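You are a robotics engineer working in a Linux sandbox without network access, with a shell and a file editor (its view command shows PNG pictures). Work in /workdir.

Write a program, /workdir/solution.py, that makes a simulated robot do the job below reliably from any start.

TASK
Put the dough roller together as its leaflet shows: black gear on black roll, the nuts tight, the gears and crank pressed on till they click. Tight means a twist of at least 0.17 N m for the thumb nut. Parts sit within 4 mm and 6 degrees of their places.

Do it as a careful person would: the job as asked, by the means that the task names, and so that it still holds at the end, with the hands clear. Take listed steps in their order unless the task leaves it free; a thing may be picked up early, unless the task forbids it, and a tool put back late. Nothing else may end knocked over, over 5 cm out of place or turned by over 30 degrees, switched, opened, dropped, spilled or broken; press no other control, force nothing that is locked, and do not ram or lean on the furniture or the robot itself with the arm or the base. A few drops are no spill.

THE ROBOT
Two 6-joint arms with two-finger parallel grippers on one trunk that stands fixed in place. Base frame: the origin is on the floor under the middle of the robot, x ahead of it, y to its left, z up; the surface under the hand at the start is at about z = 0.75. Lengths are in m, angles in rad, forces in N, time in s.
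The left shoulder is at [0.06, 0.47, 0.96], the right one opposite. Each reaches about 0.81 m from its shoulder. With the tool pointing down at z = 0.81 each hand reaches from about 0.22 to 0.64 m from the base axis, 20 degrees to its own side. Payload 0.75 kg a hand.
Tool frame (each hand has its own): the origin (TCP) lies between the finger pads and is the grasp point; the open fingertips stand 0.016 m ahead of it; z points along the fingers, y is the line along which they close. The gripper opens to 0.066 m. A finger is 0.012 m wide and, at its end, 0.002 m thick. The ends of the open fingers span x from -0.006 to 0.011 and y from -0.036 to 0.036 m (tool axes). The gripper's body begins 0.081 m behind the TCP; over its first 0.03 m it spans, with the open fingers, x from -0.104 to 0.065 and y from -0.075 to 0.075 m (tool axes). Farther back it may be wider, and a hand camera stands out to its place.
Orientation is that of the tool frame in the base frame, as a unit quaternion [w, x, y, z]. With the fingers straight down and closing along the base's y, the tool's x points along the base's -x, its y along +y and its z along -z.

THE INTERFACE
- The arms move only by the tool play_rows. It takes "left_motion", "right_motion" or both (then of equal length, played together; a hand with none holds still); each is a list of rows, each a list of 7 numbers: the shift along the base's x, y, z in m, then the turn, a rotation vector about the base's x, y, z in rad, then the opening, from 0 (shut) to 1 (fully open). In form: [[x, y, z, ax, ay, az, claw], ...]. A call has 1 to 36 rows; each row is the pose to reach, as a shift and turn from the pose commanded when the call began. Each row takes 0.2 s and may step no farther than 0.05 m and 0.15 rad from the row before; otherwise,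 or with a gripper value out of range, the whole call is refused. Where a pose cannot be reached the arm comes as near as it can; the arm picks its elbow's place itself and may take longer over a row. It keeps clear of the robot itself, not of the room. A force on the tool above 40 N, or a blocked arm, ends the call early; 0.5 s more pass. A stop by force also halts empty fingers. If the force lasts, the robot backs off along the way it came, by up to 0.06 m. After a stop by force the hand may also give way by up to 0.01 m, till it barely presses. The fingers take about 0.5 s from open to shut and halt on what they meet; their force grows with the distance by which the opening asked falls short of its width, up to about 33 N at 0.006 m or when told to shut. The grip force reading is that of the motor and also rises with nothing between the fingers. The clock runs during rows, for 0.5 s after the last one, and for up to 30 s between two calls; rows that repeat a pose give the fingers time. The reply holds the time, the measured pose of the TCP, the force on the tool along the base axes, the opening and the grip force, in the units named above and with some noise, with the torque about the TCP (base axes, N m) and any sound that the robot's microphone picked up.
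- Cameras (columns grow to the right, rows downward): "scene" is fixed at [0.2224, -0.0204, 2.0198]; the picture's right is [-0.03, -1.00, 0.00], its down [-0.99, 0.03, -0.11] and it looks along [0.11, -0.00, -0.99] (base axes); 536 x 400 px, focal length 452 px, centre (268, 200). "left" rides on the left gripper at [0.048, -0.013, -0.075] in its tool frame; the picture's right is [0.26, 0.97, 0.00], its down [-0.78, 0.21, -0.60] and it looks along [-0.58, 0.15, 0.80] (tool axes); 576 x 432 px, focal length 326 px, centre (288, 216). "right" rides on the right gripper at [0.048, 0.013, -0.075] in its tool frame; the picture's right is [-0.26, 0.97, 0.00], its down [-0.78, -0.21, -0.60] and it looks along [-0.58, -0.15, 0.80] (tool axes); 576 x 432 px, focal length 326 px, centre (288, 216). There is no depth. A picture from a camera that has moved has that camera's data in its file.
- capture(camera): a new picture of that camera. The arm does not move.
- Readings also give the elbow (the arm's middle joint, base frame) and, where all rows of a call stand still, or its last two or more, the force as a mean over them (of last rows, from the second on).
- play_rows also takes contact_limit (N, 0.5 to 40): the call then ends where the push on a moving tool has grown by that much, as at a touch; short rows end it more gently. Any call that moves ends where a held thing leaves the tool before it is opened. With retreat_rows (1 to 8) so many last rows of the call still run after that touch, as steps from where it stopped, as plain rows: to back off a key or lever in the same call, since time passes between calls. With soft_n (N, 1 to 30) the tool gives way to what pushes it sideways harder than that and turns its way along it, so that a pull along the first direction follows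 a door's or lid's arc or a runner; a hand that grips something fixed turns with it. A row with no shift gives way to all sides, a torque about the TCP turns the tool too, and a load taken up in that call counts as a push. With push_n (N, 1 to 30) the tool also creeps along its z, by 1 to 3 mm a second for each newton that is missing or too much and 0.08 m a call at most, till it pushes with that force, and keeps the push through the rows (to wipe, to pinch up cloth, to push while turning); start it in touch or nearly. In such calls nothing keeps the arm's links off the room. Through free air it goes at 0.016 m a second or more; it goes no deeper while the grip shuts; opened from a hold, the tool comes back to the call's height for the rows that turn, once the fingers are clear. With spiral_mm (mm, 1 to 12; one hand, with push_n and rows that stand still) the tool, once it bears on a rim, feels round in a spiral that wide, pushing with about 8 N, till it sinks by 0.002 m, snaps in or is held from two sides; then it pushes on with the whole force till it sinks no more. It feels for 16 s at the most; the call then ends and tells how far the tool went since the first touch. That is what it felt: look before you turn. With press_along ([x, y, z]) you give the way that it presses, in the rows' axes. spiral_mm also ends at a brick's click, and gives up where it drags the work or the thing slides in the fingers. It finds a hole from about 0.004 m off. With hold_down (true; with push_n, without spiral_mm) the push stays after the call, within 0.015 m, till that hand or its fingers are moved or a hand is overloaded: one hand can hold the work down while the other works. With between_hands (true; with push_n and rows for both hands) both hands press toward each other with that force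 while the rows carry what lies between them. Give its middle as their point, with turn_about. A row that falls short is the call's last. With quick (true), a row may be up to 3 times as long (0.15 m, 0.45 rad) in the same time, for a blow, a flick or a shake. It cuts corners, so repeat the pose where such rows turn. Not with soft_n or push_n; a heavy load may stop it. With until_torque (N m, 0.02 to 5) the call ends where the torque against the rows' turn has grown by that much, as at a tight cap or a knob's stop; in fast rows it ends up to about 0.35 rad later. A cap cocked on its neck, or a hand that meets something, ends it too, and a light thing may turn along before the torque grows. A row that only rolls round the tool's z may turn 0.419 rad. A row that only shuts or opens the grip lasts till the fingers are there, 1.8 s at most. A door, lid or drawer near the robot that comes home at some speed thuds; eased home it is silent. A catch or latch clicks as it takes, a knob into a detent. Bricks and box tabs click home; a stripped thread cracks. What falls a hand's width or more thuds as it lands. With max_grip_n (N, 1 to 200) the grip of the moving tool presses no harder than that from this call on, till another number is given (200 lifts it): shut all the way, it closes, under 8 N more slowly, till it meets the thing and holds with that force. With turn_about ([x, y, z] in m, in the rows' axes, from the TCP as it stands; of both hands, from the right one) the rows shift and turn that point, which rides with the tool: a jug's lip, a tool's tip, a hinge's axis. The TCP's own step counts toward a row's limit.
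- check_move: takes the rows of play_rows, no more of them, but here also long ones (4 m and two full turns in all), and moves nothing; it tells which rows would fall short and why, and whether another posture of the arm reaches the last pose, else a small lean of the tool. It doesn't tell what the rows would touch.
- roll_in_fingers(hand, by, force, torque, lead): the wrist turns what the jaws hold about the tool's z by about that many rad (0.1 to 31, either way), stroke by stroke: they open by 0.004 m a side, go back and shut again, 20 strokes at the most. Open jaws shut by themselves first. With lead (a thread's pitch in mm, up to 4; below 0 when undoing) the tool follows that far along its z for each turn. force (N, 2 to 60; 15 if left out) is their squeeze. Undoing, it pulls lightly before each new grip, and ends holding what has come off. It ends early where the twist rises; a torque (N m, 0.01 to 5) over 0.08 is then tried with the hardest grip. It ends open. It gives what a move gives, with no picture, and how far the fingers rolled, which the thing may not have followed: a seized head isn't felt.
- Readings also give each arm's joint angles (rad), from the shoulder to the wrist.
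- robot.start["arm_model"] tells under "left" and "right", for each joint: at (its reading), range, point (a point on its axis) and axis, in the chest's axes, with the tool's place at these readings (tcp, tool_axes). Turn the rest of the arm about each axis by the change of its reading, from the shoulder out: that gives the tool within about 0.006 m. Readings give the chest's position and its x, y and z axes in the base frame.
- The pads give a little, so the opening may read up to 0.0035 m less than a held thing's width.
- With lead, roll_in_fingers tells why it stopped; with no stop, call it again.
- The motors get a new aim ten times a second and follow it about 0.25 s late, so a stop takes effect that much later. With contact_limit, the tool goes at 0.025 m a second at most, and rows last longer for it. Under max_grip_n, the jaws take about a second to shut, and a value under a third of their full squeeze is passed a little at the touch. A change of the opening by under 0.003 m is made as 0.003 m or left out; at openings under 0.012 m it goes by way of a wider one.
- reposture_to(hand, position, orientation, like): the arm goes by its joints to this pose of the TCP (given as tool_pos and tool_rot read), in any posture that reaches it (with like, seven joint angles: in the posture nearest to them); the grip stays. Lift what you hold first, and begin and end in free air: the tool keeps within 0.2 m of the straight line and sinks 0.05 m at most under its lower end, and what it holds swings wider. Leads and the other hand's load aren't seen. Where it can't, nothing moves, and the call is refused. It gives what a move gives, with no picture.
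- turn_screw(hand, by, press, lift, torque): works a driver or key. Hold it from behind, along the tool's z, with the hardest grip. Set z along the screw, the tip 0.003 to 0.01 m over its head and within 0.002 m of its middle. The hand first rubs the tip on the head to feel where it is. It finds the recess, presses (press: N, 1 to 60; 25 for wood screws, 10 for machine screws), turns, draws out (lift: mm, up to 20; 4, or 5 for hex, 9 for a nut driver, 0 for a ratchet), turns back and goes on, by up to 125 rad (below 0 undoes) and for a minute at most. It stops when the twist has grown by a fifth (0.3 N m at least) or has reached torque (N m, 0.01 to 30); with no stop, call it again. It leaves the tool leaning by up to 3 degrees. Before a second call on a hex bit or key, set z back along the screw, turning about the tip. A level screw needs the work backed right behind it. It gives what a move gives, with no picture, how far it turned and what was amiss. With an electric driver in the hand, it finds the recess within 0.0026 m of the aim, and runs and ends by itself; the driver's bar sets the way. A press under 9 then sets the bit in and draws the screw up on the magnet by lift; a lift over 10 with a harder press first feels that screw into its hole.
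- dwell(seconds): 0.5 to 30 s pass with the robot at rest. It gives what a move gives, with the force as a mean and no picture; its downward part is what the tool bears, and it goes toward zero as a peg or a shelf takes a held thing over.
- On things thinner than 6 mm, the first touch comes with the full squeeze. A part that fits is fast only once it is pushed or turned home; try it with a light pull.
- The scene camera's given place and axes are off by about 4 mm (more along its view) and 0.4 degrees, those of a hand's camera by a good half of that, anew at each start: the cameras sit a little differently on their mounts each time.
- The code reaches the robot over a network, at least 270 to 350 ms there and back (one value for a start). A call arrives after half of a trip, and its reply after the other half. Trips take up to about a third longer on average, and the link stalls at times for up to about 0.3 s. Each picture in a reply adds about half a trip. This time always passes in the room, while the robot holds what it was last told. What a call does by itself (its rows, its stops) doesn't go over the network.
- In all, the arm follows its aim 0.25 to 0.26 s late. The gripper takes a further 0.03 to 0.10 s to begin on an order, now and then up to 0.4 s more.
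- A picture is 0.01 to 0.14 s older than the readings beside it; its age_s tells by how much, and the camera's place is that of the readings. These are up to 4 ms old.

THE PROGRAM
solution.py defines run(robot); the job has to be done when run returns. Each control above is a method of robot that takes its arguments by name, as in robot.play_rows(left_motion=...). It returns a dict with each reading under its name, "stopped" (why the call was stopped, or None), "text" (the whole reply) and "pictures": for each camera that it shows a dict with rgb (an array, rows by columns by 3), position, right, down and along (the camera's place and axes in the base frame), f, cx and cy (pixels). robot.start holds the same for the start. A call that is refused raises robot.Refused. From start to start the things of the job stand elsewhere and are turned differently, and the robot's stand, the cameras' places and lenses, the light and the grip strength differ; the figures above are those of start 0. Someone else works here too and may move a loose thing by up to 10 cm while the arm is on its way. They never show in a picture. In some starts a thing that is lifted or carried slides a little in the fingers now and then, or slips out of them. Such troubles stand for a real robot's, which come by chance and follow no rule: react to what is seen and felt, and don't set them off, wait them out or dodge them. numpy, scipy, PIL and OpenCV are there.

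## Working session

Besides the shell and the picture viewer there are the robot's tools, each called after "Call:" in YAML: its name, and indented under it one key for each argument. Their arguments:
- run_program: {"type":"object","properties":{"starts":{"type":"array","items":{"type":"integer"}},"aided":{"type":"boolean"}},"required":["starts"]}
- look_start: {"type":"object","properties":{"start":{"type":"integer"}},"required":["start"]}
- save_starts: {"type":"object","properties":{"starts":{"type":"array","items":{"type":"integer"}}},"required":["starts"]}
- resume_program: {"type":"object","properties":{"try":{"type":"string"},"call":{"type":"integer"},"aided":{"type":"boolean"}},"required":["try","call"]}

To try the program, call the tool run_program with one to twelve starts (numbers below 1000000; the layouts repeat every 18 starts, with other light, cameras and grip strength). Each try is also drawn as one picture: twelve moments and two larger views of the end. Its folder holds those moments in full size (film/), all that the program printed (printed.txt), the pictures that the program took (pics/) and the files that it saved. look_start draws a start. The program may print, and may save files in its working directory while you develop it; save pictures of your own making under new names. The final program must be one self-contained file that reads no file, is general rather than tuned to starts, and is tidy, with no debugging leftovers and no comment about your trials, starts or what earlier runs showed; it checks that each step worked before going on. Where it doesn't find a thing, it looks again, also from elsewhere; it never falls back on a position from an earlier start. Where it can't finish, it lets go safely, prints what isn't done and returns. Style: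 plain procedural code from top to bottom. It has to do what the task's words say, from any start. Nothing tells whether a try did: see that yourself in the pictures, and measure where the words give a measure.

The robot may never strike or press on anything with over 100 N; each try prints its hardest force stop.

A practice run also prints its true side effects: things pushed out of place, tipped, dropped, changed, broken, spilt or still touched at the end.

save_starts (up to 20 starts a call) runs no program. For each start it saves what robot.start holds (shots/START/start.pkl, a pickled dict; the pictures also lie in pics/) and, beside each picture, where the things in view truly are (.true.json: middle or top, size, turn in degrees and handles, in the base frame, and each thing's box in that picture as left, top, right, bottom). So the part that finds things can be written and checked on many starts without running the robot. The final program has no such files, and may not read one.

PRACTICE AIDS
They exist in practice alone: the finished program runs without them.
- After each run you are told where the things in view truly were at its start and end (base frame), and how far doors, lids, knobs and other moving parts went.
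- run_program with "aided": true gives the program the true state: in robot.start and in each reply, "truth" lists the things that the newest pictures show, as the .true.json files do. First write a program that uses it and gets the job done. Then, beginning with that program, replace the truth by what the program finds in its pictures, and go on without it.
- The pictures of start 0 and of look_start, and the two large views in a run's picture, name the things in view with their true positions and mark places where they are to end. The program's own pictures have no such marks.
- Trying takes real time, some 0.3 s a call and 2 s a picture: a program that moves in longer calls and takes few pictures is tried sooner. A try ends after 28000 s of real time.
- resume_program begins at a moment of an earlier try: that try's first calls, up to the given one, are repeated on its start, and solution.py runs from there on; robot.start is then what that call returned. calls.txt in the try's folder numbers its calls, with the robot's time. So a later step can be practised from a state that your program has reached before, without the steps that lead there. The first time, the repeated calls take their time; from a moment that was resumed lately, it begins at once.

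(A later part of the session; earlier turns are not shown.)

```bash
cd /workdir && cat src/80_fitting.py; cp -r src bak/src_c16a
```

```text
# ---------------------------------------------------------------- putting parts into their seats

NUT_TWIST = 0.3
WRIST_END = 2.7


def move_frame(T):
    """The frame has been shifted, and with it all that is mounted on it."""
    frame = things_named('frame')[0]
    shift = lying_at(T[:3, 3], np.arctan2(T[1, 0], T[0, 0])) @ inv(lying_at(frame['T'][:3, 3], np.arctan2(frame['T'][1, 0], frame['T'][0, 0])))
    for thing in [frame] + [step['thing'] for step in STEPS if step['thing']]:
        thing['T'] = shift @ thing['T']


def fit_frame(views, others=()):
    """The frame in some views: where it is believed to be or, if that fits clearly better, shifted."""
    frame = things_named('frame')[0]
    fits = [fit(views, frame['shape'], frame['T'], belief([spread, spread, 0.0003, 0.001, 0.001, 5 * spread]), reaches, all_but(frame) + list(others), 2)
            for spread, reaches in ((0.001, (10, 7, 5, 3, 2)), (0.008, (26, 18, 12, 8, 5, 3, 2)))]
    steady, moved = (found['edges'] @ found['counts'] / (found['counts'].sum() + 20) for found in fits)
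    found = fits[int(moved > steady + 0.03)]
    note('  frame', round(steady, 2), round(moved, 2), found['counts'], difference(found['seen'][-1], frame['T']) * [1000, 1000, 1000, 57, 57, 57])  #dev
    snap('frame', views, frame['shape'], found['seen'], all_but(frame))  #dev
    if max(steady, moved) < 0.22 and found['counts'].sum() > 200:
        frame['lost'] = True
        raise Setback('the frame is not where it was')
    if moved > max(steady + 0.1, 0.55) and found['counts'].sum() > 200 and mismatch(frame['shape'], fits[1]['T'], frame['T']) > 0.008:
        note('FRAME MOVED')  #dev
        move_frame(fits[1]['T'])
    return found


def frame_seen(view):
    """The frame's pose as this view shows it, which takes the arm's remaining error out."""
    found = fit_frame([view])
    return found['seen'][0] if found['edges'][0] > 0.25 and found['counts'][0] > 30 else frame_pose()


def anchor(views, others=()):
    """Sets the cameras' poses right by the frame in their pictures."""
    found = fit_frame(views, others)
    for view, seen, edges, count in zip(views, found['seen'], found['edges'], found['counts']):
        if edges > 0.25 and count > 30:
            view['T'] = frame_pose() @ inv(seen) @ view['T']


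def second_look(arm):
    """One camera tells badly how the held part lies. The other hand's looks from two sides, and the part's pose is corrected."""
    thing, helper, tool = arm['held'], other_arm(arm), tool_of(arm)
    shape, blinded, pad = thing['shape'], is_blinded(arm), apply(tool, (0, 0, 0.01))
    fingers = [solid + EY * arm['width'] / 2 for solid in KINDS['finger']['solids']]
    gripper = dict(shape=make_shape(mirrored(fingers, 1) + [box(*(corners.T.ravel() / MM)) for corners in BODY], 20), T=tool)
    others, thing['T'] = all_but(thing) + [gripper], tool @ thing['in hand']
    views = close_views(helper, marks_of(thing), 2 + blinded, others, [] if blinded else [dict(T=tool @ arm['mount'])])
    park(helper)
    view = look(arm['hand'])
    see_held(arm, view)
    thing['in doubt'] = False
    if not views:
        return
    anchor(views, [gripper])
    own = thing['T'] if blinded else frame_pose() @ inv(frame_seen(view)) @ thing['T']

    def fitted(T, reaches):
        return judge(views, shape, fit(views, shape, T, belief([0.004] * 3 + [0.03] * 3), reaches, others, 0.5), others)
    found = max([fitted(own, reaches) for reaches in ((6, 4, 3, 2), (14, 10, 7, 5, 3, 2))], key=quality_of)
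    changes = [np.r_[0, 0, 0, angle * tool[:3, 1]] for angle in (0.12, -0.12, 0.25, -0.25, 0.4, -0.4, 0.55, -0.55)]
    changes += [np.r_[tool[:3, [0, 2]] @ slide, 0, 0, 0] for slide in circle(0.006, sides=6)]
    slid = max([fitted(nudged(own, change, pad), (14, 10, 7, 5, 3, 2)) for change in changes], key=quality_of)
    note('  second look', round(found['quality'], 2), round(slid['quality'], 2), found['counts'], found['edges'], *[difference(inv(frame_pose()) @ aligned(shape, f['T'], own), inv(frame_pose()) @ own) * [1000, 1000, 1000, 57, 57, 57] for f in (found, slid)], truth_error(shape, found['T']))  #dev
    found = slid if slid['quality'] > found['quality'] + 0.04 + min(12 * mismatch(shape, slid['T'], found['T']), 0.1) else found
    snap('second', views, shape, found['seen'], others)  #dev
    if found['quality'] > 0.3 and found['counts'].sum() > max(25, 20 * (mismatch(shape, found['T'], own) / MM - 2)):
        change = inv(own) @ aligned(shape, found['T'], own)
        thing.update({'in hand': thing['in hand'] @ change, 'correction': thing['correction'] @ change})


def leading_point(shape, T, way):
    """The middle of the side of a part that goes in first."""
    corners = apply(T, shape['corners'])
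    return T[:3, 3] + way * np.max((corners - T[:3, 3]) @ way)


def left_to_go(arm, T, way):
    return (T[:3, 3] - (tool_of(arm) @ arm['held']['in hand'])[:3, 3]) @ way


def seat_seen(arm, place, step):
    """Looks at the held part and the frame. Returns the pose of the seat (place, in the frame's axes) and the way in."""
    view = look(arm['hand'])
    see_held(arm, view)
    frame = frame_pose() if is_blinded(arm) else frame_seen(view)
    return frame @ place, frame[:3, :3] @ step['way']


def hover(arm, place, step, height, within=0.4 * MM):
    """Lines the held part up with its seat, at a height before it. While its pose is in doubt it keeps a little farther off,
    and the other hand looks at it."""
    thing = arm['held']
    for _ in range(5):
        T, way = seat_seen(arm, place, step)
        aloft = shifted(T, -way * (height + 0.005 * thing['in doubt']))
        tool = tool_for(arm, aloft)
        far = miss(arm, tool)
        if far > 0.003:
            glide(arm, tool, 0.006)
        if thing['in doubt']:
            second_look(arm)
            check_hold(arm, place)
            continue
        line_up(arm, tool, leading_point(thing['shape'], aloft, way), way, min(thing['shape']['radius'], 0.05), within)
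        if far < 15 * within:
            break
    return T, way


def check_hold(arm, place):
    """Makes sure that the hand will have room at the seat, with the part as it now lies in the fingers."""
    if hand_room(tool_for(arm, frame_pose() @ place)[None], arm['held']['grasp']['opening'], obstacles())[0] < -0.0015:
        raise Setback(f"the {arm['held']['shape']['name']} has turned too far in the fingers")


def come_before(arm, hold, place, step):
    """Carries the held part to where it is still clear of the frame, and lines it up there."""
    T, way, cloud = frame_pose() @ place, frame_pose()[:3, :3] @ step['way'], obstacles()
    check_hold(arm, place)
    height = step['entry'] + 0.013
    q = nearest_posture(arm, tool_for(arm, shifted(T, -way * height)), hold['q'])
    while clearance(arm, q, arm['width'], cloud)[0] < 0.009 and height < step['entry'] + 0.05:
        if not np.any(np.abs(postures(arm, tool_for(arm, shifted(T, -way * (height + 0.005))))[0] - q).max(1) < 0.5):
            break
        height += 0.005
        q = nearest_posture(arm, tool_for(arm, shifted(T, -way * height)), q)
    travel(arm, q)
    if height > step['entry'] + 0.014:
        hover(arm, place, step, height, 0.8 * MM)


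def rub(arm, T, way, radius):
    """Takes the held part round its way in, in a small loop made with the light joints, while it bears gently along the way."""
    shape, along = arm['held']['shape'], np.outer(way, way)
    centre = nearest_posture(arm, tool_for(arm, shifted(T, -way * left_to_go(arm, T, way))), arm['q'])
    point = leading_point(shape, tool_of(arm) @ arm['held']['in hand'], way)
    J, outward = jacobian(arm, centre, point), unit(np.cross(way, point - arm['shoulder']))
    weights = np.block([[np.eye(3), 0 * along], [0 * along, min(shape['radius'], 0.05) * (0.35 * np.eye(3) + 0.65 * along)]])
    angles = np.linspace(0, 2 * np.pi, 17)[:, None]
    ring = np.cos(angles) * outward + np.sin(angles) * np.cross(way, outward)
    loop = np.c_[radius * ring, np.sin(3 * angles) * way * min(0.4 * radius / shape['radius'], 0.03)]
    A = weights @ J
    qs = centre + np.linalg.solve(A.T @ A + np.diag([1e-5, 10, 2e-3, 1e-5, 1e-5, 1e-5]), A.T @ weights @ loop.T).T
    ways = np.clip(np.diff(np.vstack([centre, qs]), axis=0) / 0.0006, -1, 1) * (1, 0, 1, 1, 1, 1)
    ways[0, 2] = 0
    aims = resting_aim(arm, qs) + 0.9 * ways * friction_band(arm, centre) + GIVE * ((4 * way + 0.6 * np.cross(way, ring)) @ J[:3])
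    play({arm['hand']: np.vstack([aims, resting_aim(arm, qs[-1]) + GIVE * (4 * way @ J[:3])])})


def feel_in(arm, T, way, end, enough):
    """Slides the held part on till it is so far from its seat (end), in short steps that keep any touch gentle.
    Where it is held up farther out than is enough, it is rubbed round the spot till it slips in."""
    radii, lead, left, rubbed_at = [], 0, left_to_go(arm, T, way), np.inf
    log = []  #dev
    while left > end and not has_lost(arm):
        stride = np.clip(left - end + 0.001, 0.0025, 0.0035)
        follow(arm, straight(arm, tool_for(arm, shifted(T, -way * (left - stride - lead))), 0.0018), hold=1)
        gone = left - left_to_go(arm, T, way)
        lead = np.clip(lead + 0.5 * (stride - gone), -0.002, 0.002)
        log.append(where(arm, T, way))  #dev
        if gone < 0.35 * stride:
            if left < rubbed_at - 0.004:
                radii, rubbed_at = [0.003, 0.0022, 0.0013], left
            if left - gone < enough or not radii:
                break
            rub(arm, T, way, radii.pop())
            lead /= 2
            log.append('R' + where(arm, T, way))  #dev
        left = left_to_go(arm, T, way)
    note('  feel', ' '.join(log))  #dev


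def enter(arm, place, step, entry, end, enough):
    """Puts the held part in from a height (entry) and looks whether it has come far enough. Returns the seat's pose and the way in."""
    across = np.eye(3)[np.abs(step['way']) < 0.5]
    for attempt, offset in enumerate(np.vstack([np.zeros((3, 2)), circle(0.002, sides=4)]) @ across):
        arm['held']['in doubt'] |= is_blinded(arm) or attempt in (1, 2, 5)
        T, way = hover(arm, shifted(place, offset), step, entry + 0.003)
        feel_in(arm, T, way, end, enough)
        seen, way = seat_seen(arm, place, step)
        note('  entry', step['name'], attempt, round(left_to_go(arm, T, way) * 1000, 1), 'seen', where(arm, seen, way), 'of', enough * 1000)  #dev
        seen = shifted(seen, way * ((T - seen)[:3, 3] @ way) / 2)
        aside = norm(np.cross((seen - tool_of(arm) @ arm['held']['in hand'])[:3, 3], way))
        if left_to_go(arm, seen, way) < enough + min(attempt + 1, 3) * 0.5 * MM and aside < 0.005:
            return seen, way
        glide(arm, shifted(tool_of(arm), -way * max(entry + 0.004 - left_to_go(arm, seen, way), 0.005)), 0.005)
    raise Setback(f"the {step['name']} does not go in")


def start_in(arm, place, step, started):
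    """Brings the held part as far as it goes without force. The cover passes the nuts and the gears a little aside."""
    name, entry = step['name'], 0.008 if started else step['entry']
    if started and name in FASTENED:
        return seat_seen(arm, place, step)
    if name in PRESSED:
        return enter(arm, place, step, entry, entry - 0.009, entry - 0.006)
    if name == 'nut':
        return enter(arm, place, step, entry, 0.003, 0.009)
    if name == 'cover':
        return enter(arm, shifted(place, 0.0025 * EX), step, entry, 0.0105, 0.0125)
    return enter(arm, place, step, entry, -0.004, 0.003)


def lower_cover(arm, T, way):
    """Leans the cover's outer wall on the boss that guides it and slides it down."""
    T = shifted(T, -0.004 * T[:3, 0])
    glide(arm, tool_for(arm, shifted(T, -way * 0.0105)))
    feel_in(arm, T, way, -0.004, 0.003)
    return True


def bed_in(arm, T, way):
    """Rubs the tray on the base, so that it drops between the ridges that hold it."""
    rub(arm, T, way, 0.0025)
    note('  bedded', where(arm, T, way))  #dev
    return True


def press_on(arm, T, way):
    """Presses a gear or the crank along its shaft till it snaps home. The joints are aimed so that the push is straight."""
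    SOUNDS.clear()
    force, left = 0, left_to_go(arm, T, way)
    for _ in range(40):
        stride = 0.008 if left > 0.012 else 0.003
        aims = aims_along(arm, straight(arm, tool_for(arm, shifted(T, -way * (left - stride))), 0.002))[0]
        play({arm['hand']: aims + GIVE * (way @ jacobian(arm, arm['q'], T[:3, 3] - way * left)[:3]) * force})
        gone, left = left - left_to_go(arm, T, way), left_to_go(arm, T, way)
        note('  press', force, 'left', round(left * 1000, 1), felt(arm), difference(tool_of(arm), tool_for(arm, shifted(T, -way * left))) * [1000, 1000, 1000, 57, 57, 57])  #dev
        if any('snap' in sound or 'click' in sound for sound in SOUNDS):
            return True
        if force > 42 or left < -0.012 or has_lost(arm):
            break
        force = force + 4 if gone < 0.4 * stride else max(force - 2 * (gone > stride), 0)
    return False


def tighten(arm):
    """Turns on in small steps with the full grip. Returns whether the twist rose to what a tight nut takes."""
    set_fingers(arm, 0, max_grip_n=200)
    twists = [0]
    for turned in range(16):
        reply = spin(arm, 0.06 if twists[-1] < 0.18 else 0.03)
        twists.append(-np.array(reply[arm['hand'] + '_torque']) @ tool_of(arm)[:3, 2])
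        note('   twist', round(twists[-1], 2), round(arm['q'][5], 3))  #dev
        if twists[-1] > NUT_TWIST or (turned > 3 and twists[-1] < 0.11):
            break
    return max(twists) > NUT_TWIST - 0.05


def over_stud(arm, T, way):
    """The tool's pose for turning a nut, rolled as it now is. The fingertips stay above the bar's rib."""
    R = tool_of(arm)[:3, :3]
    return pose(T[:3, 3] - way * (0.0095 + TIP), turn(np.cross(R[:, 2], way)) @ R)


def open_round_nut(arm, T, way):
    set_fingers(arm, 0.0315, max_grip_n=200)
    if miss(arm, over_stud(arm, T, way)) > 0.0018:
        glide(arm, over_stud(arm, T, way), 0.004, 0.0015)


def screw_on(arm, T, way):
    """Runs a nut down its stud with strokes of the wrist, the last ones slowly, and tightens it."""
    if not is_along_stud(arm['held']['grasp']):
        return False
    turned = 0
    for _ in range(14):
        set_fingers(arm, 0, max_grip_n=15)
        if arm['width'] < 0.019:
            break
        before = arm['q'][5] * arm['side']
        stopped = spin(arm, max(WRIST_END - 0.6 - before, 0.01), 0.17 if turned > 29.5 else 0.41, until_torque=0.12)['stopped']
        turned += arm['q'][5] * arm['side'] - before
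        note('  stroke', round(turned, 1), bool(stopped), in_frame(arm), felt(arm))  #dev
        if stopped and norm(np.cross((T - tool_of(arm))[:3, 3], way)) > 0.003:
            open_round_nut(arm, T, way)
        if (stopped or turned > 36 or arm['held'].get('started')) and tighten(arm):
            return True
        open_round_nut(arm, T, way)
        spin(arm, -WRIST_END - arm['q'][5] * arm['side'])
    return False


def drive_home(arm, T, way, name):
    """Finishes what was started. Returns whether it felt right; the part stays where it is in any case."""
    finish = press_on if name in PRESSED else {'nut': screw_on, 'cover': lower_cover, 'tray': bed_in}.get(name)
    try:
        return not finish or finish(arm, T, way)
    except Setback as setback:
        note('SETBACK in finishing', setback)  #dev
        return False


def is_seated(step, offset):
    """Whether a part is in its place. The rolls have some end play, which the gears and the crank share; the tray has play too,
    but must lie flat. A nut's lean can't be told, and the crank turns freely."""
    name = step['name']
    play = 0.003 * (name in PRESSED or 'roll' in name)
    shift = offset[:3] - np.clip(offset[0], -play, play) * EX
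    if name == 'tray':
        return norm(shift[:2]) < 0.0042 and abs(shift[2]) < 0.002 and norm(offset[3:5]) < 0.02 and abs(offset[5]) < 0.075
    return norm(shift[:2]) < 0.003 and abs(shift[2]) < 0.0028 and (name == 'nut' or norm(offset[3 + (name == 'crank'):]) < 0.075)


def check_seat(arm, thing, step):
    """Measures how a part sits in the frame. Returns its offset from its place (a shift and a turn in the frame's axes),
    or None if it is not clearly seen there. A poor fit is held against all other ways in which the part might lie."""
    shape, others, views = thing['shape'], all_but(thing), [look(arm['hand'])]
    home = aligned(shape, frame_pose() @ step['T'], thing['T'])
    clear = 0.33 if step['name'] == 'nut' else max(0.48 - 0.05 * step['checks'], 0.33)
    step['checks'] += 1

    def fitted(T, spreads, reaches):
        prior = belief(spreads, frame_pose()[:3, :3])
        return judge(views, shape, fit(views, shape, T, prior, reaches, others, 0.5), others)
    for count in (1, 2):
        views += close_views(arm, marks_of(thing), count, others, views)
        anchor(views)
        free = max([fitted(T, [0.004] * 3 + [0.08] * 3, (12, 8, 6, 4, 3, 2)) for T in (home, thing['T'])], key=quality_of)
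        slid = shifted(home, np.clip(free['T'][:3, 3] - home[:3, 3], -0.004, 0.004) * (1, 1, 0))
        seated = max([fitted(T, [0.002, 0.002, 0.0005, 0.005, 0.005, 0.02], (5, 4, 3, 2)) for T in (home, slid)], key=quality_of)
        found = free if free['quality'] > seated['quality'] + 0.04 else seated
        if found['quality'] < 0.56 and step['name'] != 'nut':
            otherwise = examine(views, shape, apply(home, shape['middle']), 0.008 + 0.3 * shape['radius'], others)
            note('  otherwise', round(otherwise['quality'], 2), otherwise['quality'] and truth_error(shape, otherwise['T']))  #dev
            found = otherwise if otherwise['quality'] > found['quality'] + 0.08 else found
        T = aligned(shape, found['T'], home)
        offset = difference(inv(frame_pose()) @ T, inv(frame_pose()) @ home)
        note('  seat', round(seated['quality'], 2), round(free['quality'], 2), found['counts'], offset * [1000, 1000, 1000, 57, 57, 57], 'truth', truth_seat(step))  #dev
        snap('seat', views[-count - 1:], shape, [T] * (count + 1), others)  #dev
        if found['quality'] > clear + 0.07 and is_seated(step, offset):
            break
    if found['quality'] < clear:
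        return None
    thing.update(T=T, views=views)
    return offset
```

```bash
cd /workdir && cat dev/sim.py | head -60; time timeout 560 python3 dev/sim.py 9 12 guard 2>&1 | tail -60
```

```text
# offline dry run of the top level with mocked motion: sim.py starts...
exec(open('dev/y3.py').read().split('\nif __name__')[0])
NOW=dict(calls=0);OUT=[]
def keep(**k): pass
def state(): return None
def inspect(t): pass
def pin(h): return [p['point'] is h['grasp']['point'] for p in PINCHES[h['nm']]].index(True)
def lean(h): return f"{np.degrees(np.arccos(min(1,-h['tool'][2,2]))):.0f}"
def pick(t,h):
    h['nm']=t['shape']['name'];OUT.append(f"{h['nm'][:5]}.{h['arm']['hand'][0]}{pin(h)}:{lean(h)}");h['arm']['held']=t;t['grasp']=h['grasp'];t.pop('way',None)
def set_down(arm,h):
    t=arm['held'];arm['held']=None;t['T']=h['T'];OUT[-1]+=f">{lean(h)}v"
def mount(arm,h,step):
    t=arm['held'];arm['held']=None;t['T']=h['T'];OUT[-1]+=f">{lean(h)}";step['thing']=t
    if step['name']=='nut' and not is_along_stud(h['grasp']): t['started']=True;t['T']=shifted(t['T'],0.0057*EZ);t['way']=-0.029*EZ;OUT[-1]+='s'
    else: step['done']=True;t['state']='fixed';t['started']=False
def push_free(t):
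    t0=time.time();b=best_stroke(t);d=difference(b['track'][-1],t['T'])
    OUT.append(f"{'DRAG' if b['force'].any() else 'PUSH'}({t['shape']['name']} {(d[:2]*1000).round()} {d[5]*57:.0f}deg dbt{b['doubt']:.1f} {time.time()-t0:.0f}s)");t['T']=flatten(t['shape'],b['track'][-1])
def flatten(sh,T):
    c=apply(T,sh['corners'])
    if np.ptp(floor_under(c))==0:
        r=sh['rests'][np.argmax(sh['rests']@T[2,:3])];T=nudged(T,np.r_[0,0,0,np.cross(T[:3,:3]@r,EZ)],apply(T,sh['middle']));c=apply(T,sh['corners']);T=shifted(T,-EZ*(c[:,2]-floor_under(c)).min())
    return settled(sh,T)
def drag(holds,place): move_frame(place);OUT.append('FRAME')
def refit_frame(): pass
def recover(): pass
def note(*a):
    if a[0]=='  strokes' and not OUT[-1].startswith('['): OUT.append(f'[{a[1]} c{a[2]} g{a[3]}]')
    if a[0]=='SETBACK': OUT.append(f'!!{a[1]}')
    if a[0]=='PLAN' and a[2]>7: OUT.append(f'${a[2]}')
def take_stock(*a): pass
def look_round(*a): return []
def dry(s,names=None):
    enter_state(ready(s,'surveyed'));OUT.clear();OUT.append('');t0=time.time()
    for st in STEPS: st['thing']=None;st['done']=False
    for a in ARMS.values(): a['held']=None
    for t in THINGS: t.pop('setbacks',None)
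    keep_trying(bring_frame_near, lambda: norm(working_place()[:3, 3] - frame_pose()[:3, 3]) < 0.009, 12)
    for name in dict.fromkeys(step['name'] for step in STEPS):
        steps=[st for st in STEPS if st['name']==name]
        if names is None or name in names:
            if not keep_trying(lambda: work_on([st for st in steps if not st['done']]), lambda: all(st['done'] for st in steps), 7+3*len(steps)): OUT.append('GIVEN UP')
        for st in steps:
            for t in [t for t in things_named(name) if t['state']=='loose'][:int(not st['done'])]: t['T']=frame_pose()@st['T'];t['state']='fixed';st['thing']=t;st['done']=True
    print(s,f'({time.time()-t0:.0f}s)',' '.join(OUT),flush=True)
if __name__=='__main__':
    names=[a for a in sys.argv[1:] if not a.isdigit()] or None
    for s in [int(a) for a in sys.argv[1:] if a.isdigit()]: dry(s,names)
9 (33s)  block.r0:0>0v FRAME $inf [98 cinf g74] PUSH(guard [-49.  17.] -15deg dbt-1.3 9s) $inf [387 c5.9 g88] PUSH(guard [-58.  21.] -28deg dbt0.5 19s) $15.3 guard.l15:16>16v guard.l17:5>70
12 (55s)  block.r0:0>0v FRAME $inf [147 cinf g52] DRAG(guard [ 3. 54.] 0deg dbt-0.8 13s) $inf [272 cinf g83] PUSH(guard [23. 60.] -23deg dbt-1.2 14s) $inf [207 cinf g46] PUSH(guard [-11.  21.] -26deg dbt-0.5 11s) $inf [196 c2.4 g91] PUSH(guard [-76.  22.] -40deg dbt-1.3 11s) $12.2 guard.l9:16>16v guard.l11:5>70
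real	1m30.228s
user	1m32.078s
sys	0m0.392s
```

```bash
cd /workdir && cat src/60_moving.py src/75_handling.py
```

```text
# ---------------------------------------------------------------- moving the arms
# The joints sag under load and stick within a band of friction. Each move aims past its goal by both, and ends with the
# aim back in the middle of the band, so that the arm stays put. What is still missing is learnt as it goes.

SAG = np.array([0, 3.5, 2.2, 12.6, 3.9, 3.4]) * 1e-3
BAND = np.array([2.6, 11, 4, 2.3, 2.6, 2.2]) * 1e-3
BAND_PER_LOAD = np.array([0, 1.23, 0.72, 0.6, 1.5, 0]) * 1e-3
GIVE = np.array([6.4, 3.5, 2.2, 14, 7.4, 75]) * 1e-3
LINK = {}
SOUNDS = []


class Setback(Exception):
    """Something did not go as planned; the step is to be tried again."""


def call(control, **arguments):
    reply = getattr(LINK['robot'], control)(**arguments)
    take_readings(reply)
    SOUNDS.extend(line for line in reply['text'].split('heard:')[1:])
    return reply


def look(camera):
    return make_view(camera, LINK['robot'].capture(camera=camera)['pictures'][camera])


def tool_of(arm):
    return tool_pose(arm, arm['q'])


def resting_aim(arm, q):
    return q - SAG * gravity_load(arm, q) + arm['trim'].mean(0)


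def reposture(arm, aim):
    """Sends the arm by its joints, which also makes its commanded pose known. Returns whether it agreed to go."""
    T = chain(arm, aim)[0]
    x, y, z, w = Rotation.from_matrix(T[:3, :3]).as_quat().tolist()
    try:
        reply = call('reposture_to', hand=arm['hand'], position=T[:3, 3].tolist(), orientation=[w, x, y, z], like=np.insert(aim, 2, 0).tolist())
    except LINK['robot'].Refused:
        return False
    arm['aim'] = None if reply['stopped'] else aim
    if reply['stopped']:
        raise Setback(f"stopped: {reply['stopped']}")
    return True


def take_aim(arm):
    """Makes sure that the arm's commanded pose is known; failing all else, it is taken to be where the arm rests."""
    if arm['aim'] is None and not reposture(arm, resting_aim(arm, arm['q'])):
        arm['aim'] = resting_aim(arm, arm['q'])


def play(aims, **options):
    """Plays lists of joint aims, one list of equal length for each hand that is to move."""
    for hand in aims:
        take_aim(ARMS[hand])
    hands = list(aims)
    both = np.stack([np.vstack([ARMS[hand]['aim'], aims[hand]]) for hand in hands], 1)
    flanges = np.stack([chain(ARMS[hand], both[:, k])[0] for k, hand in enumerate(hands)], 1)
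    rows = []
    for k in range(1, len(both)):
        steps = np.array([difference(a, b) for a, b in zip(flanges[k], flanges[k - 1])])
        pieces = int(max(norm(steps[:, :3]).max() / 0.045, norm(steps[:, 3:]).max() / 0.14)) + 1
        rows += list(np.linspace(both[k - 1], both[k], pieces + 1)[1:])
    for first in range(0, len(rows), 36):
        motions = {}
        for k, hand in enumerate(hands):
            arm, part = ARMS[hand], np.array(rows[first:first + 36])[:, k]
            origin = chain(arm, arm['aim'])[0]
            motions[hand + '_motion'] = [difference(T, origin).tolist() + [arm['claw']] for T in chain(arm, part)[0]]
            arm['aim'] = part[-1]
        reply = call('play_rows', **motions, **options)
        if reply['stopped'] or 'short' in reply['text']:
            for hand in hands:
                ARMS[hand]['aim'] = None
            break
    return reply


def friction_band(arm, q):
    return BAND + BAND_PER_LOAD * np.abs(gravity_load(arm, q))


def aims_along(arm, qs, hold=2, rest=True):
    """The aims that take the joints through these angles, and the way that each joint goes last."""
    qs = np.reshape(qs, (-1, 6))
    steps = np.diff(np.vstack([arm['q'], qs]), axis=0)
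    ways = np.clip(steps * np.sqrt(len(qs)) / 0.0008, -1, 1)
    band = friction_band(arm, qs) + (arm['trim'][1] - arm['trim'][0]) / 2
    aims = resting_aim(arm, qs) + 0.9 * ways * band
    return np.vstack([aims] + [aims[-1]] * hold + [resting_aim(arm, qs[-1])] * rest), ways[-1]


def follow(arm, qs, learning=0.0, hold=2, force=np.zeros(3), **options):
    """Moves through some postures, one a row, bearing with a force on what the tool meets.
    A stretched arm lands by chance, so little is learnt from it."""
    aims, ways = aims_along(arm, qs, hold)
    reply = play({arm['hand']: aims + GIVE * (force @ jacobian(arm, arm['q'], tool_of(arm)[:3, 3])[:3])}, **options)
    if reply['stopped']:
        raise Setback(f"stopped: {reply['stopped']}")
    missing = np.clip(np.reshape(qs, (-1, 6))[-1] - arm['q'], -0.008, 0.008) * np.interp(arm['q'][2], (0.55, 0.8), (0.1, 1))
    arm['trim'] = np.clip(arm['trim'] + learning * missing * np.array([np.clip(-ways, 0, 1), np.clip(ways, 0, 1)]) ** 2, -0.02, 0.02)
    return reply


def nearest_posture(arm, tool, like):
    """The posture for a tool pose. A pose that lies just too far is reached with the tool leaning a little."""
    leaning = np.r_[0, 0, 0, unit(np.cross(tool[:3, 2], tool[:3, 3] - arm['shoulder']))]
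    for lean in np.arange(0, 0.12, 0.004):
        options = postures(arm, nudged(tool, lean * leaning))[0]
        distances = np.where(options[:, 2] > 0.33, np.abs(options - like).max(1), 9)
        if distances.min() < 0.9:
            return options[distances.argmin()]
    raise Setback('out of reach')


def straight(arm, tool, step, start=None):
    """Postures along the straight way to a tool pose."""
    q = arm['q'] if start is None else start
    origin = tool_pose(arm, q)
    change, qs = difference(tool, origin), []
    count = int(max(norm(change[:3]), 0.15 * norm(change[3:])) / step) + 1
    for share in np.arange(1, count + 1) / count:
        q = nearest_posture(arm, nudged(origin, change * share), q)
        qs.append(q)
    return np.array(qs)


def miss(arm, tool):
    gap = difference(tool, tool_of(arm))
    return max(norm(gap[:3]), 0.08 * norm(gap[3:]))


def glide(arm, tool, step=0.012, within=None):
    """Moves the tool straight through free air and, if asked, corrects till it is within so much of the pose."""
    follow(arm, straight(arm, tool, step), 0.3)
    for _ in range(4):
        if within is None or miss(arm, tool) < within:
            break
        follow(arm, straight(arm, tool, step), 0.5)


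def line_up(arm, tool, point, way, size, within=0.4 * MM):
    """Corrects the tool's pose so that a point riding on it lies true across the way. The light joints, which step more
    finely than the shoulder and the elbow, do it alone where they can."""
    along = np.outer(way, way)
    weights = np.block([[np.eye(3) - 0.8 * along, 0 * along], [0 * along, size * (0.35 * np.eye(3) + 0.65 * along)]])
    for attempt in range(8):
        now = tool_of(arm)
        gap = weights @ lever(now[:3, 3], point) @ difference(tool, now)
        if norm(gap) < within * (1 + 0.1 * attempt):
            break
        for joints in ([0, 3, 4, 5], range(6)):
            J, step = (weights @ jacobian(arm, arm['q'], point))[:, joints], np.zeros(6)
            step[joints] = np.linalg.solve(J.T @ J + 1e-4 * np.eye(len(joints)), J.T @ gap)
            if norm(gap - J @ step[joints]) < 0.8 * within:
                break
        follow(arm, arm['q'] + step, 0.4)
    note('  line_up', attempt, round(norm(gap) * 1000, 2))  #dev


def run_along(arm, corners):
    """Plays a way between postures in rows, with a gentle start and end. Returns whether the arm got there."""
    qs = np.vstack([joint_line(a, b, 0.02)[1:] for a, b in zip([arm['q']] + corners, corners)])
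    tools = chain(arm, np.vstack([arm['q'], qs]))[0]
    lengths = np.maximum.reduce([norm(np.diff(tools[:, :3, 3], axis=0)) / 0.036, np.abs(np.diff(np.vstack([arm['q'], qs]), axis=0)).max(1) / 0.14,
                                 np.linalg.norm(np.diff(tools[:, :3, :3], axis=0), axis=(1, 2)) / 0.18])
    progress = np.cumsum(lengths / np.clip(np.minimum(np.cumsum(lengths), np.cumsum(lengths[::-1])[::-1]) / 2 + 0.3, 0, 1))
    qs = qs[np.unique(np.r_[np.searchsorted(progress, np.arange(1, progress[-1])), len(qs) - 1])]
    stretched = np.abs(qs[:, 4]) < 0.2
    for part in np.split(np.arange(len(qs)), np.flatnonzero(np.diff(stretched)) + 1):
        last = qs[min(part[-1] + stretched[part[0]], len(qs) - 1)]
        if not (stretched[part[0]] and reposture(arm, resting_aim(arm, last))):
            follow(arm, np.vstack([qs[part[:-1]], last]), hold=1)
        if np.abs(arm['q'] - last).max() > 0.06:
            return False
    return True


def travel(arm, goal):
    """Takes the arm through free air to a posture: in rows or, where they fall short, by its joints."""
    arm['trim'] *= 0.7
    for in_rows in (True, False):
        corners = route(arm, goal, max(arm['width'], arm['claw'] * OPEN))
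        if corners is None:
            raise Setback('no free way')
        if in_rows and run_along(arm, corners):
            return
    for a, b in zip([arm['q']] + corners, corners):
        if not all(reposture(arm, resting_aim(arm, q)) for q in joint_line(a, b, 0.5)[1:]):
            raise Setback('the arm finds no way')


def spin(arm, angle, step=0.41, **options):
    """Rolls the tool about its own z with the last joint alone."""
    take_aim(arm)
    axis = chain(arm, arm['aim'])[0][:3, 2]
    rows = [[0, 0, 0] + (axis * a).tolist() + [arm['claw']] for a in np.linspace(0, angle, int(abs(angle) / step) + 2)[1:]]
    reply = call('play_rows', **{arm['hand'] + '_motion': rows}, **options)
    arm['aim'] = None if reply['stopped'] or 'short' in reply['text'] else arm['aim'] + np.eye(6)[5] * angle * arm['side']
    return reply


def set_fingers(arm, width, rows=1, **options):
    arm['claw'] = float(np.clip(width / OPEN, 0, 1))
    take_aim(arm)
    return play({arm['hand']: [arm['aim']] * rows}, **options)


def parking_posture(arm):
    return postures(arm, pose((0.24, -0.44 * arm['side'], 1.1), np.diag([-1.0, 1, -1])))[0, 0]


def park(arm):
    if not arm['held'] and np.abs(arm['q'] - parking_posture(arm)).max() > 0.2:
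        travel(arm, parking_posture(arm))


# ---------------------------------------------------------------- picking up and putting down

def sight(thing):
    """Looks once more at a part that the hand is about to take. Returns its pose as this hand sees it from here."""
    shape, views, others = thing['shape'], thing['views'], all_but(thing)
    if thing.get('started') and shape['name'] == 'tray':
        return frame_seen(views[-1]) @ inv(frame_pose()) @ thing['T']
    lean = 0.004 if lies_flat(shape, thing['T']) else 0.05
    found = fit(views, shape, thing['T'], belief([0.004] * 3 + [lean, lean, 0.1]), (10, 7, 5, 3, 2), others, 1.8)
    last = judge(views[-1:], shape, dict(counts=found['counts'][-1:], edges=found['edges'][-1:], seen=found['seen'][-1:]), others)
    note('  sight', round(last['quality'], 2), found['counts'][-1], difference(found['seen'][-1], thing['T'])[:3] * 1000)  #dev
    snap('sight', views[-1:], shape, found['seen'][-1:])  #dev
    if last['quality'] < 0.3 or mismatch(shape, found['seen'][-1], thing['T']) > 0.012:
        raise Setback(f"the {shape['name']} is not where it was")
    return aligned(shape, found['seen'][-1], thing['T'])


def grip(arm, grasp):
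    """Shuts the fingers and checks that they have met something as wide as the grasp."""
    set_fingers(arm, 0, 2)
    note('  grip', round(arm['width'] * 1000, 1), 'of', round(grasp['width'] * 1000, 1))  #dev
    return np.clip(grasp['width'] - 0.005, 0.3 * grasp['width'], 0.78 * grasp['width']) < arm['width'] < grasp['width'] + 0.004


def let_go(arm, opening):
    """Eases the arm, opens the fingers and draws the hand back."""
    thing, arm['held'] = arm['held'], None
    if thing:
        thing.update(T=tool_of(arm) @ thing['in hand'], state='loose', views=[])
    play({arm['hand']: aims_along(arm, arm['q'], 0)[0]})
    set_fingers(arm, opening, 2)
    tools = np.array([backed(tool_of(arm), share * STAND_OFF) for share in (1, 0.7, 0.4, 0.2)])
    rooms = np.where(np.isfinite(postures(arm, tools)).any((1, 2)), hand_room(tools, opening, obstacles()), -1)
    glide(arm, tools[np.minimum(rooms, 0.003).argmax()], 0.008)


def approach(thing, hold):
    """Brings the open hand round a part, steered by its camera. Returns the part's pose as the hand last saw it."""
    arm, grasp, shape = hold['arm'], hold['grasp'], thing['shape']
    on_part, T = inv(thing['T']) @ hold['tool'], thing['T']
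    park(other_arm(arm))
    arm['claw'] = grasp['opening'] / OPEN
    travel(arm, straight(arm, backed(hold['tool'], STAND_OFF), 0.02, hold['q'])[-1])
    near = 0.004 + min(0.02, np.max(TIP - apply(inv(on_part), shape['corners'])[:, 2]))
    for distance in (near + 0.004, near):
        thing['views'] = thing['views'][-3:] + [look(arm['hand'])]
        T = sight(thing)
        tool = T @ on_part
        if distance > near:
            glide(arm, backed(tool, distance))
        else:
            line_up(arm, backed(tool, distance), tool[:3, 3], tool[:3, 2], 0.02, max(0.0005, (grasp['opening'] - grasp['width']) / 12))
    low = room_gap(apply(hold['tool'], hand_points(grasp['opening'])[:8])).min() < 0.0012
    glide(arm, shifted(tool, -0.004 * EZ * low), 0.005, None if low else 0.0012)
    for _ in range(2):
        if low and tool_of(arm)[2, 3] > tool[2, 3] + 0.0025:
            note('  lower', difference(tool_of(arm), tool)[:3] * 1000)  #dev
            follow(arm, straight(arm, shifted(tool, -0.004 * EZ), 0.003), 0.3, force=-1.5 * EZ)
    note('  at grasp', difference(tool_of(arm), tool)[:3] * 1000, 'low' * int(low))  #dev
    return T


def centred(tool, T, grasp):
    """The part's pose in tool axes once the shutting fingers have squared it between them."""
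    in_hand = inv(tool) @ T
    planned = inv(grasp['tools'][0])
    point, axis = apply(in_hand, grasp['point']), in_hand[:3, :3] @ planned[1, :3]
    return nudged(in_hand, np.r_[-point[1] * EY, np.cross(axis, EY)], point)


def has_lost(arm):
    return arm['width'] < max(arm['held']['gripped'] - 0.0045, 0.4 * arm['held']['gripped'])


def check_grip(arm):
    """Notices if the fingers have lost what they held."""
    thing = arm['held']
    if thing and has_lost(arm):
        T = tool_of(arm) @ thing['in hand']
        corners = apply(T, thing['shape']['corners'])
        thing.update(state='loose', started=False, views=[], T=shifted(T, -EZ * (corners[:, 2] - floor_under(corners)).min()))
        thing.pop('way', None)
        thing['grasp']['cost'] += 1
        arm['held'] = None
        raise Setback(f"the {thing['shape']['name']} has slipped out of the fingers")


def is_blinded(arm):
    """A held tray or chute fills the picture of the hand's camera with bare metal."""
    return arm['held']['shape']['name'] in ('tray', 'chute')


def see_held(arm, view):
    """Finds the held part's pose in the fingers. It is taken to lie as it was gripped unless the picture clearly says otherwise;
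    the bigger the change, the clearer it has to be, and a big one leaves the pose in doubt."""
    check_grip(arm)
    thing, tool = arm['held'], tool_pose(arm, view['joints'][arm['hand']])
    if is_blinded(arm):
        thing['T'] = tool @ thing['in hand']
        return
    shape, expected, pad = thing['shape'], tool @ thing['as gripped'], apply(tool, (0, 0, 0.01))
    L, others = lever(expected[:3, 3], pad), all_but(thing)

    def fitted(slide, spin, spreads, reaches):
        guess = nudged(expected, np.r_[tool[:3, [0, 2]] @ slide, spin * tool[:3, 1]], pad)
        return judge([view], shape, fit([view], shape, guess, L.T @ belief(spreads, tool[:3, :3]) @ L, reaches, others, 0.05), others)

    def merit(slid):
        return slid['quality'] - min(8 * mismatch(shape, slid['T'], found['T']), 0.12)
    found = fitted((0, 0), 0, [0.001, 0.0003, 0.001, 0.005, 0.006, 0.005], (9, 6, 4, 3, 2))
    poor = int(found['quality'] < 0.9 * thing.get('held quality', 0.62))
    fits = [fitted((0, 0), spin, [0.002, 0.0004, 0.002, 0.04, 0.06, 0.03], (16, 11, 7, 4, 3, 2)) for spin in [0] + [0.1, -0.1, 0.25, -0.25] * poor]
    fits += [fitted(slide, 0, [0.003, 0.0004, 0.003, 0.01, 0.02, 0.01], (14, 10, 7, 4, 3, 2)) for slide in list(circle(0.006, sides=6)) * poor]
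    slid = max(fits, key=merit)
    note('  held', round(found['quality'], 2), round(slid['quality'], 2), found['counts'], len(fits), *[difference(inv(tool) @ aligned(shape, f['T'], expected), thing['as gripped']) * [1000, 1000, 1000, 57, 57, 57] for f in (found, slid)], round(arm['width'] * 1000, 1))  #dev
    if merit(slid) > max(found['quality'] + 0.03, 0.27):
        if mismatch(shape, slid['T'], found['T']) > 0.003:
            thing.update({'correction': np.eye(4), 'in doubt': True})
            note('  SLID', round(mismatch(shape, slid['T'], found['T']) * 1000, 1))  #dev
        found = slid
        thing['as gripped'] = inv(tool) @ aligned(shape, slid['T'], expected)
    snap('held', [view], shape, found['seen'], others)  #dev
    if found['quality'] > 0.25:
        thing['in hand'] = inv(tool) @ aligned(shape, found['T'], expected) @ thing['correction']
        thing['held quality'] = max(found['quality'], thing.get('held quality', 0.62) - 0.03)
    thing['T'] = tool @ thing['in hand']


def pick(thing, hold):
    arm, grasp = hold['arm'], hold['grasp']
    twin = inv(thing['T']) @ hold['T']
    T = approach(thing, hold) @ twin
    tool = tool_of(arm)
    if not grip(arm, grasp):
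        grasp['cost'] += 0.5
        let_go(arm, grasp['opening'])
        raise Setback(f"the fingers missed the {thing['shape']['name']}")
    thing.pop('held quality', None)
    thing.update({'state': 'held', 'gripped': arm['width'], 'grasp': grasp, 'correction': np.eye(4), 'in doubt': False})
    thing.setdefault('first place', hold['T'])
    thing['in hand'] = thing['as gripped'] = centred(tool, T, grasp)
    arm['held'] = thing
    glide(arm, shifted(tool_of(arm), -way_out(thing)), 0.006)
    thing.pop('way', None)
    see_held(arm, look(arm['hand']))


def tool_for(arm, T):
    return T @ inv(arm['held']['in hand'])


def carry_to(arm, T, like):
    """Carries the held part through free air to a pose and looks at it there."""
    travel(arm, nearest_posture(arm, tool_for(arm, T), like))
    view = look(arm['hand'])
    see_held(arm, view)
    return view


def set_down(arm, hold):
    """Stands the held part on the table."""
    thing = arm['held']
    thing.pop('way', None)
    carry_to(arm, shifted(hold['T'], 0.035 * EZ), hold['q'])
    glide(arm, tool_for(arm, shifted(hold['T'], 0.004 * EZ)), 0.008)
    for depth in (0.003, 0.006):
        goal = tool_for(arm, shifted(hold['T'], -depth * EZ))
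        follow(arm, straight(arm, goal, 0.002))
        note('  down', depth, difference(tool_of(arm), goal)[:3] * 1000)  #dev
        if tool_of(arm)[2, 3] - goal[2, 3] > 0.002:
            break
    let_go(arm, thing['grasp']['opening'])
    thing['T'] = settled(thing['shape'], thing['T'])


def put_down(arm):
    """Frees the hand: stands the part on a free spot, puts a roll back on its rack or, failing all else, lays the part down as it hangs."""
    thing, cloud, h = arm['held'], obstacles(), HANDS.index(arm['hand'])
    shape = thing['shape']
    grasps = [dict(thing['grasp'], tools=twins_of(shape) @ inv(thing['in hand']))]
    hanging = unit(np.vstack([-EZ, np.c_[circle(0.6, sides=4), -np.ones(4)]]) @ thing['in hand'][:3, :3])
    for ups in (None, shape['rests'], hanging):
        on_rack = 'roll' in shape['name'] and ups is None
        where = site(thing['first place'], -0.045 * EZ, grasps) if on_rack else staging(shape, grasps, cloud, ups=ups)
        for _ in range(3):
            hold = None
            while not hold and where['least'][:, h].min(initial=np.inf) < np.inf:
                hold = settle(where, where['least'][:, h, 0].argmin(), h, 0, grasps, cloud)
            if not hold:
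                break
            try:
                return set_down(arm, hold)
            except Setback as setback:
                note('  not put down', setback)  #dev
                if not arm['held']:
                    return
                where['least'][norm(where['places'][:, :3, 3] - hold['T'][:3, 3]) < 0.03] = np.inf
```

```bash
cd /workdir && cat dev/hooks.py dev/full.py build.sh; head -30 src/10_geom.py
```

```text
# ======== dev hooks
import pickle, time, traceback, sys
np.set_printoptions(precision=2, suppress=True, linewidth=170)
LOGF = open('log.pkl', 'wb'); TR = open('trace.txt', 'w', buffering=1); NOW = dict(clock=0, calls=0, pics=0, read=None, truth=None)
def note(*a): print(f"[{NOW['calls']} {NOW['clock']:.0f}s cpu{time.process_time():.0f} p{NOW['pics']}]", *a, file=TR)
def keep(**d): pickle.dump(d, LOGF); LOGF.flush()
def state():
    return dict(arms={h: {k: v for k, v in a.items() if k not in ('held', 'sample view')} for h, a in ARMS.items()}, scene=SCENE_CALIBRATION.copy(), table=dict(TABLE), casts=dict(CASTS),
                things=[dict({k: v for k, v in t.items() if k not in ('shape', 'views', 'taken from')}, name=t['shape']['name']) for t in THINGS], held={h: [t is a['held'] for t in THINGS] for h, a in ARMS.items()},
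                steps=[next((k for k, t in enumerate(THINGS) if t is step['thing']), None) for step in STEPS], done=[step['done'] for step in STEPS])
class Spy:
    def __init__(s, r): s.r = r; s.Refused = r.Refused; s.start = r.start; NOW['read'] = r.start
    def __getattr__(s, name):
        def f(**kw):
            NOW['calls'] += 1
            try: r = getattr(s.r, name)(**kw)
            except s.Refused as e: NOW['calls'] -= 1; note('REFUSED', name, e, kw.get('like'), ARMS[kw['hand']]['q'] if 'hand' in kw else ''); raise
            if r.get('truth'): NOW['truth'] = r['truth']
            if name == 'capture':
                p = dict(r['pictures'][kw['camera']]); p['rgb'] = cv2.imencode('.png', p['rgb'])[1]
                keep(cam=kw['camera'], pic=p, read={k: v for k, v in NOW['read'].items() if k not in ('pictures', 'arm_model', 'truth')}, truth=r.get('truth'), state=state(), call=NOW['calls'], where=[f.name for f in traceback.extract_stack()[-7:-1]])
                NOW['pics'] += 1
            else:
                NOW['read'] = r; NOW['clock'] = r['clock']
                extra = [l for l in r['text'].split('\n') if not l.startswith(('left_', 'right_', 'clock', 'chest', 'left joints allow', 'right joints allow', 'stops so far')) and l.strip()]
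                if r['stopped'] or extra or name not in ('play_rows', 'reposture_to'): note(name, r['stopped'], ' | '.join(extra)[:400])
                NOW['extra'] = extra
            return r
        return f
def begin(robot):
    LINK['robot'] = r = Spy(robot)
    if 'BLOB' in globals():
        import base64, zlib
        s = pickle.loads(zlib.decompress(base64.b64decode(BLOB))); NOW['calls'] = s['call']; s = s['state']
        start = r.dwell(seconds=0.5); set_up_arms(dict(start, pictures={h: r.capture(camera=h)['pictures'][h] for h in ('left', 'right')}))
        SCENE_CALIBRATION[:] = s['scene']; TABLE.update(s['table']); CASTS.update(s['casts'])
        for t in s['things']: THINGS.append(dict(t, shape=KINDS[t['name']], views=[]))
        for h, a in ARMS.items():
            a.update(s['arms'][h]); a['aim'] = None
            a['held'] = next((t for t, k in zip(THINGS, s['held'][h]) if k), None)
        take_readings(start)
        for h, a in ARMS.items():
            w = a['width']; a['width'] = OPEN; a['sample view'] = dict(look(h), image=None); a['width'] = w
        for step, k in zip(STEPS, s.get('steps', [])): step['thing'] = None if k is None else THINGS[k]
        for step, k in zip(STEPS, s.get('done', [])): step['done'] = k
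    else: set_up_arms(robot.start)
def run(robot):
    begin(robot)
    try: experiment(robot)
    except BaseException: note(traceback.format_exc()); print('EXC', traceback.format_exc().split('\n')[-2][:150])
    keep(cam='state', state=state())
NAMES={'frame':'roller frame','tray':'flour catcher','guard':'finger guard','chute':'feed chute','block':'bearing block','bar':'clamp bar','cover':'gear cover','nut':'thumb nut','white gear':'white roll gear','black gear':'black roll gear','drive roll':'drive roll','idler roll':'idler roll','crank':'crank'}
TRUTH = {}; SNAPS = []
def truth_of(name, c):
    tt = [t for t in (NOW['truth'] or []) if NAMES[name] in t['name']]
    return min(tt, key=lambda t: norm(c - t['centre'])) if tt else None
def truth_error(shape, T):
    c = apply(T, shape['middle']); t = truth_of(shape['name'], c)
    return f"at {np.round(c * 1000)} up {T[2, :3]}" + (f" err {np.round((c - t['centre']) * 1000)} tilt {t.get('tilt')}" if t else '')
def truth_seat(step):
    f = truth_of('frame', np.zeros(3)); c = apply(frame_pose() @ step['T'], KINDS[step['name']]['middle']); t = truth_of(step['name'], c)
    if not (f and t): return None
    F = pose(np.array(f['centre']) * (1, 1, 0) + 0.75 * EZ, frame_pose()[:3, :3])
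    return np.round((apply(inv(F), t['centre']) - apply(step['T'], KINDS[step['name']]['middle'])) * 1000, 1), t.get('tilt'), t.get('turn')
def snap(tag, views, shape, seen, others=()):
    for view, T in zip(views, seen):
        im = (255 * (np.clip((view['image'] / 15.) ** 2 - 8, 0, 255) / 255) ** 0.8).astype(np.uint8)
        idx = edges_in_view(view, shape, T, others)[0]
        keep(cam='snap', tag=tag + ' ' + shape['name'], call=NOW['calls'], jpg=cv2.imencode('.jpg', im, [cv2.IMWRITE_JPEG_QUALITY, 88])[1], uv=project(view, apply(T, shape['edge'][idx]))[0].astype(np.float32))
def pic(tag, hand):
    v = look(hand); im = (255 * (np.clip((v['image'] / 15.) ** 2 - 8, 0, 255) / 255) ** 0.8).astype(np.uint8)
    keep(cam='snap', tag=tag, call=NOW['calls'], jpg=cv2.imencode('.jpg', im, [cv2.IMWRITE_JPEG_QUALITY, 88])[1], uv=np.zeros((0, 2))); return v
def in_frame(arm): return apply(inv(frame_pose()), tool_of(arm)[:3, 3]) * 1000
def felt(arm): r = NOW['read']; h = arm['hand']; return f"F {r[h + '_contact_force']} T {r[h + '_torque']} w {r[h + '_gripper_width']} g {r[h + '_grasp_force']}"
def truths(name): return [(np.round(np.array(t['centre']) * 1000, 1), {k: v for k, v in t.items() if k not in ('centre', 'name', 'size', 'box', 'boxes', 'top')}) for t in NOW['truth'] or [] if NAMES[name] in t['name']]
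FORCE_SECOND = []
def where(arm, T, way):
    P = tool_of(arm) @ arm['held']['in hand']; d = difference(inv(frame_pose()) @ P, inv(frame_pose()) @ T) * 1000
    return '(%.1f %.1f %.1f)' % tuple(d[:3])
def experiment(robot):
    if 'BLOB' not in globals(): get_ready()
    for name in dict.fromkeys(step['name'] for step in STEPS):
        steps = [step for step in STEPS if step['name'] == name]
        if not keep_trying(lambda: work_on([step for step in steps if not step['done']]), lambda: all(step['done'] for step in steps) or NOW['clock'] > 6500, 14 + 3 * len(steps)):
            note('GIVEN UP', name)
            if name in ('block', 'idler roll', 'drive roll', 'bar') or any(arm['held'] for arm in ARMS.values()): break
    for arm in ARMS.values(): park(arm)
    print('not done', [step['name'] for step in STEPS if not step['done']], round(NOW['clock']))
#!/bin/bash
# ./build.sh [dev script]  -> solution.py
cd /workdir; if [ -n "$1" ]; then cat src/*.py dev/hooks.py "$@" > solution.py; else cat src/*.py | grep -v '#dev$' > solution.py; fi; python3 -m py_compile solution.py && wc -l solution.py
import numpy as np
import cv2
from scipy import ndimage
from scipy.spatial import cKDTree
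from scipy.spatial.transform import Rotation

MM = 0.001
EX, EY, EZ = np.eye(3)


# ---------------------------------------------------------------- poses (4 x 4 matrices)

def turn(vector):
    return cv2.Rodrigues(np.array(vector, float))[0]


def turn_vector(R):
    return Rotation.from_matrix(R).as_rotvec()


def pose(p=(0, 0, 0), R=np.eye(3)):
    T = np.eye(4)
    T[:3, :3], T[:3, 3] = R, p
    return T


def inv(T):
    return pose(-T[:3, :3].T @ T[:3, 3], T[:3, :3].T)
```

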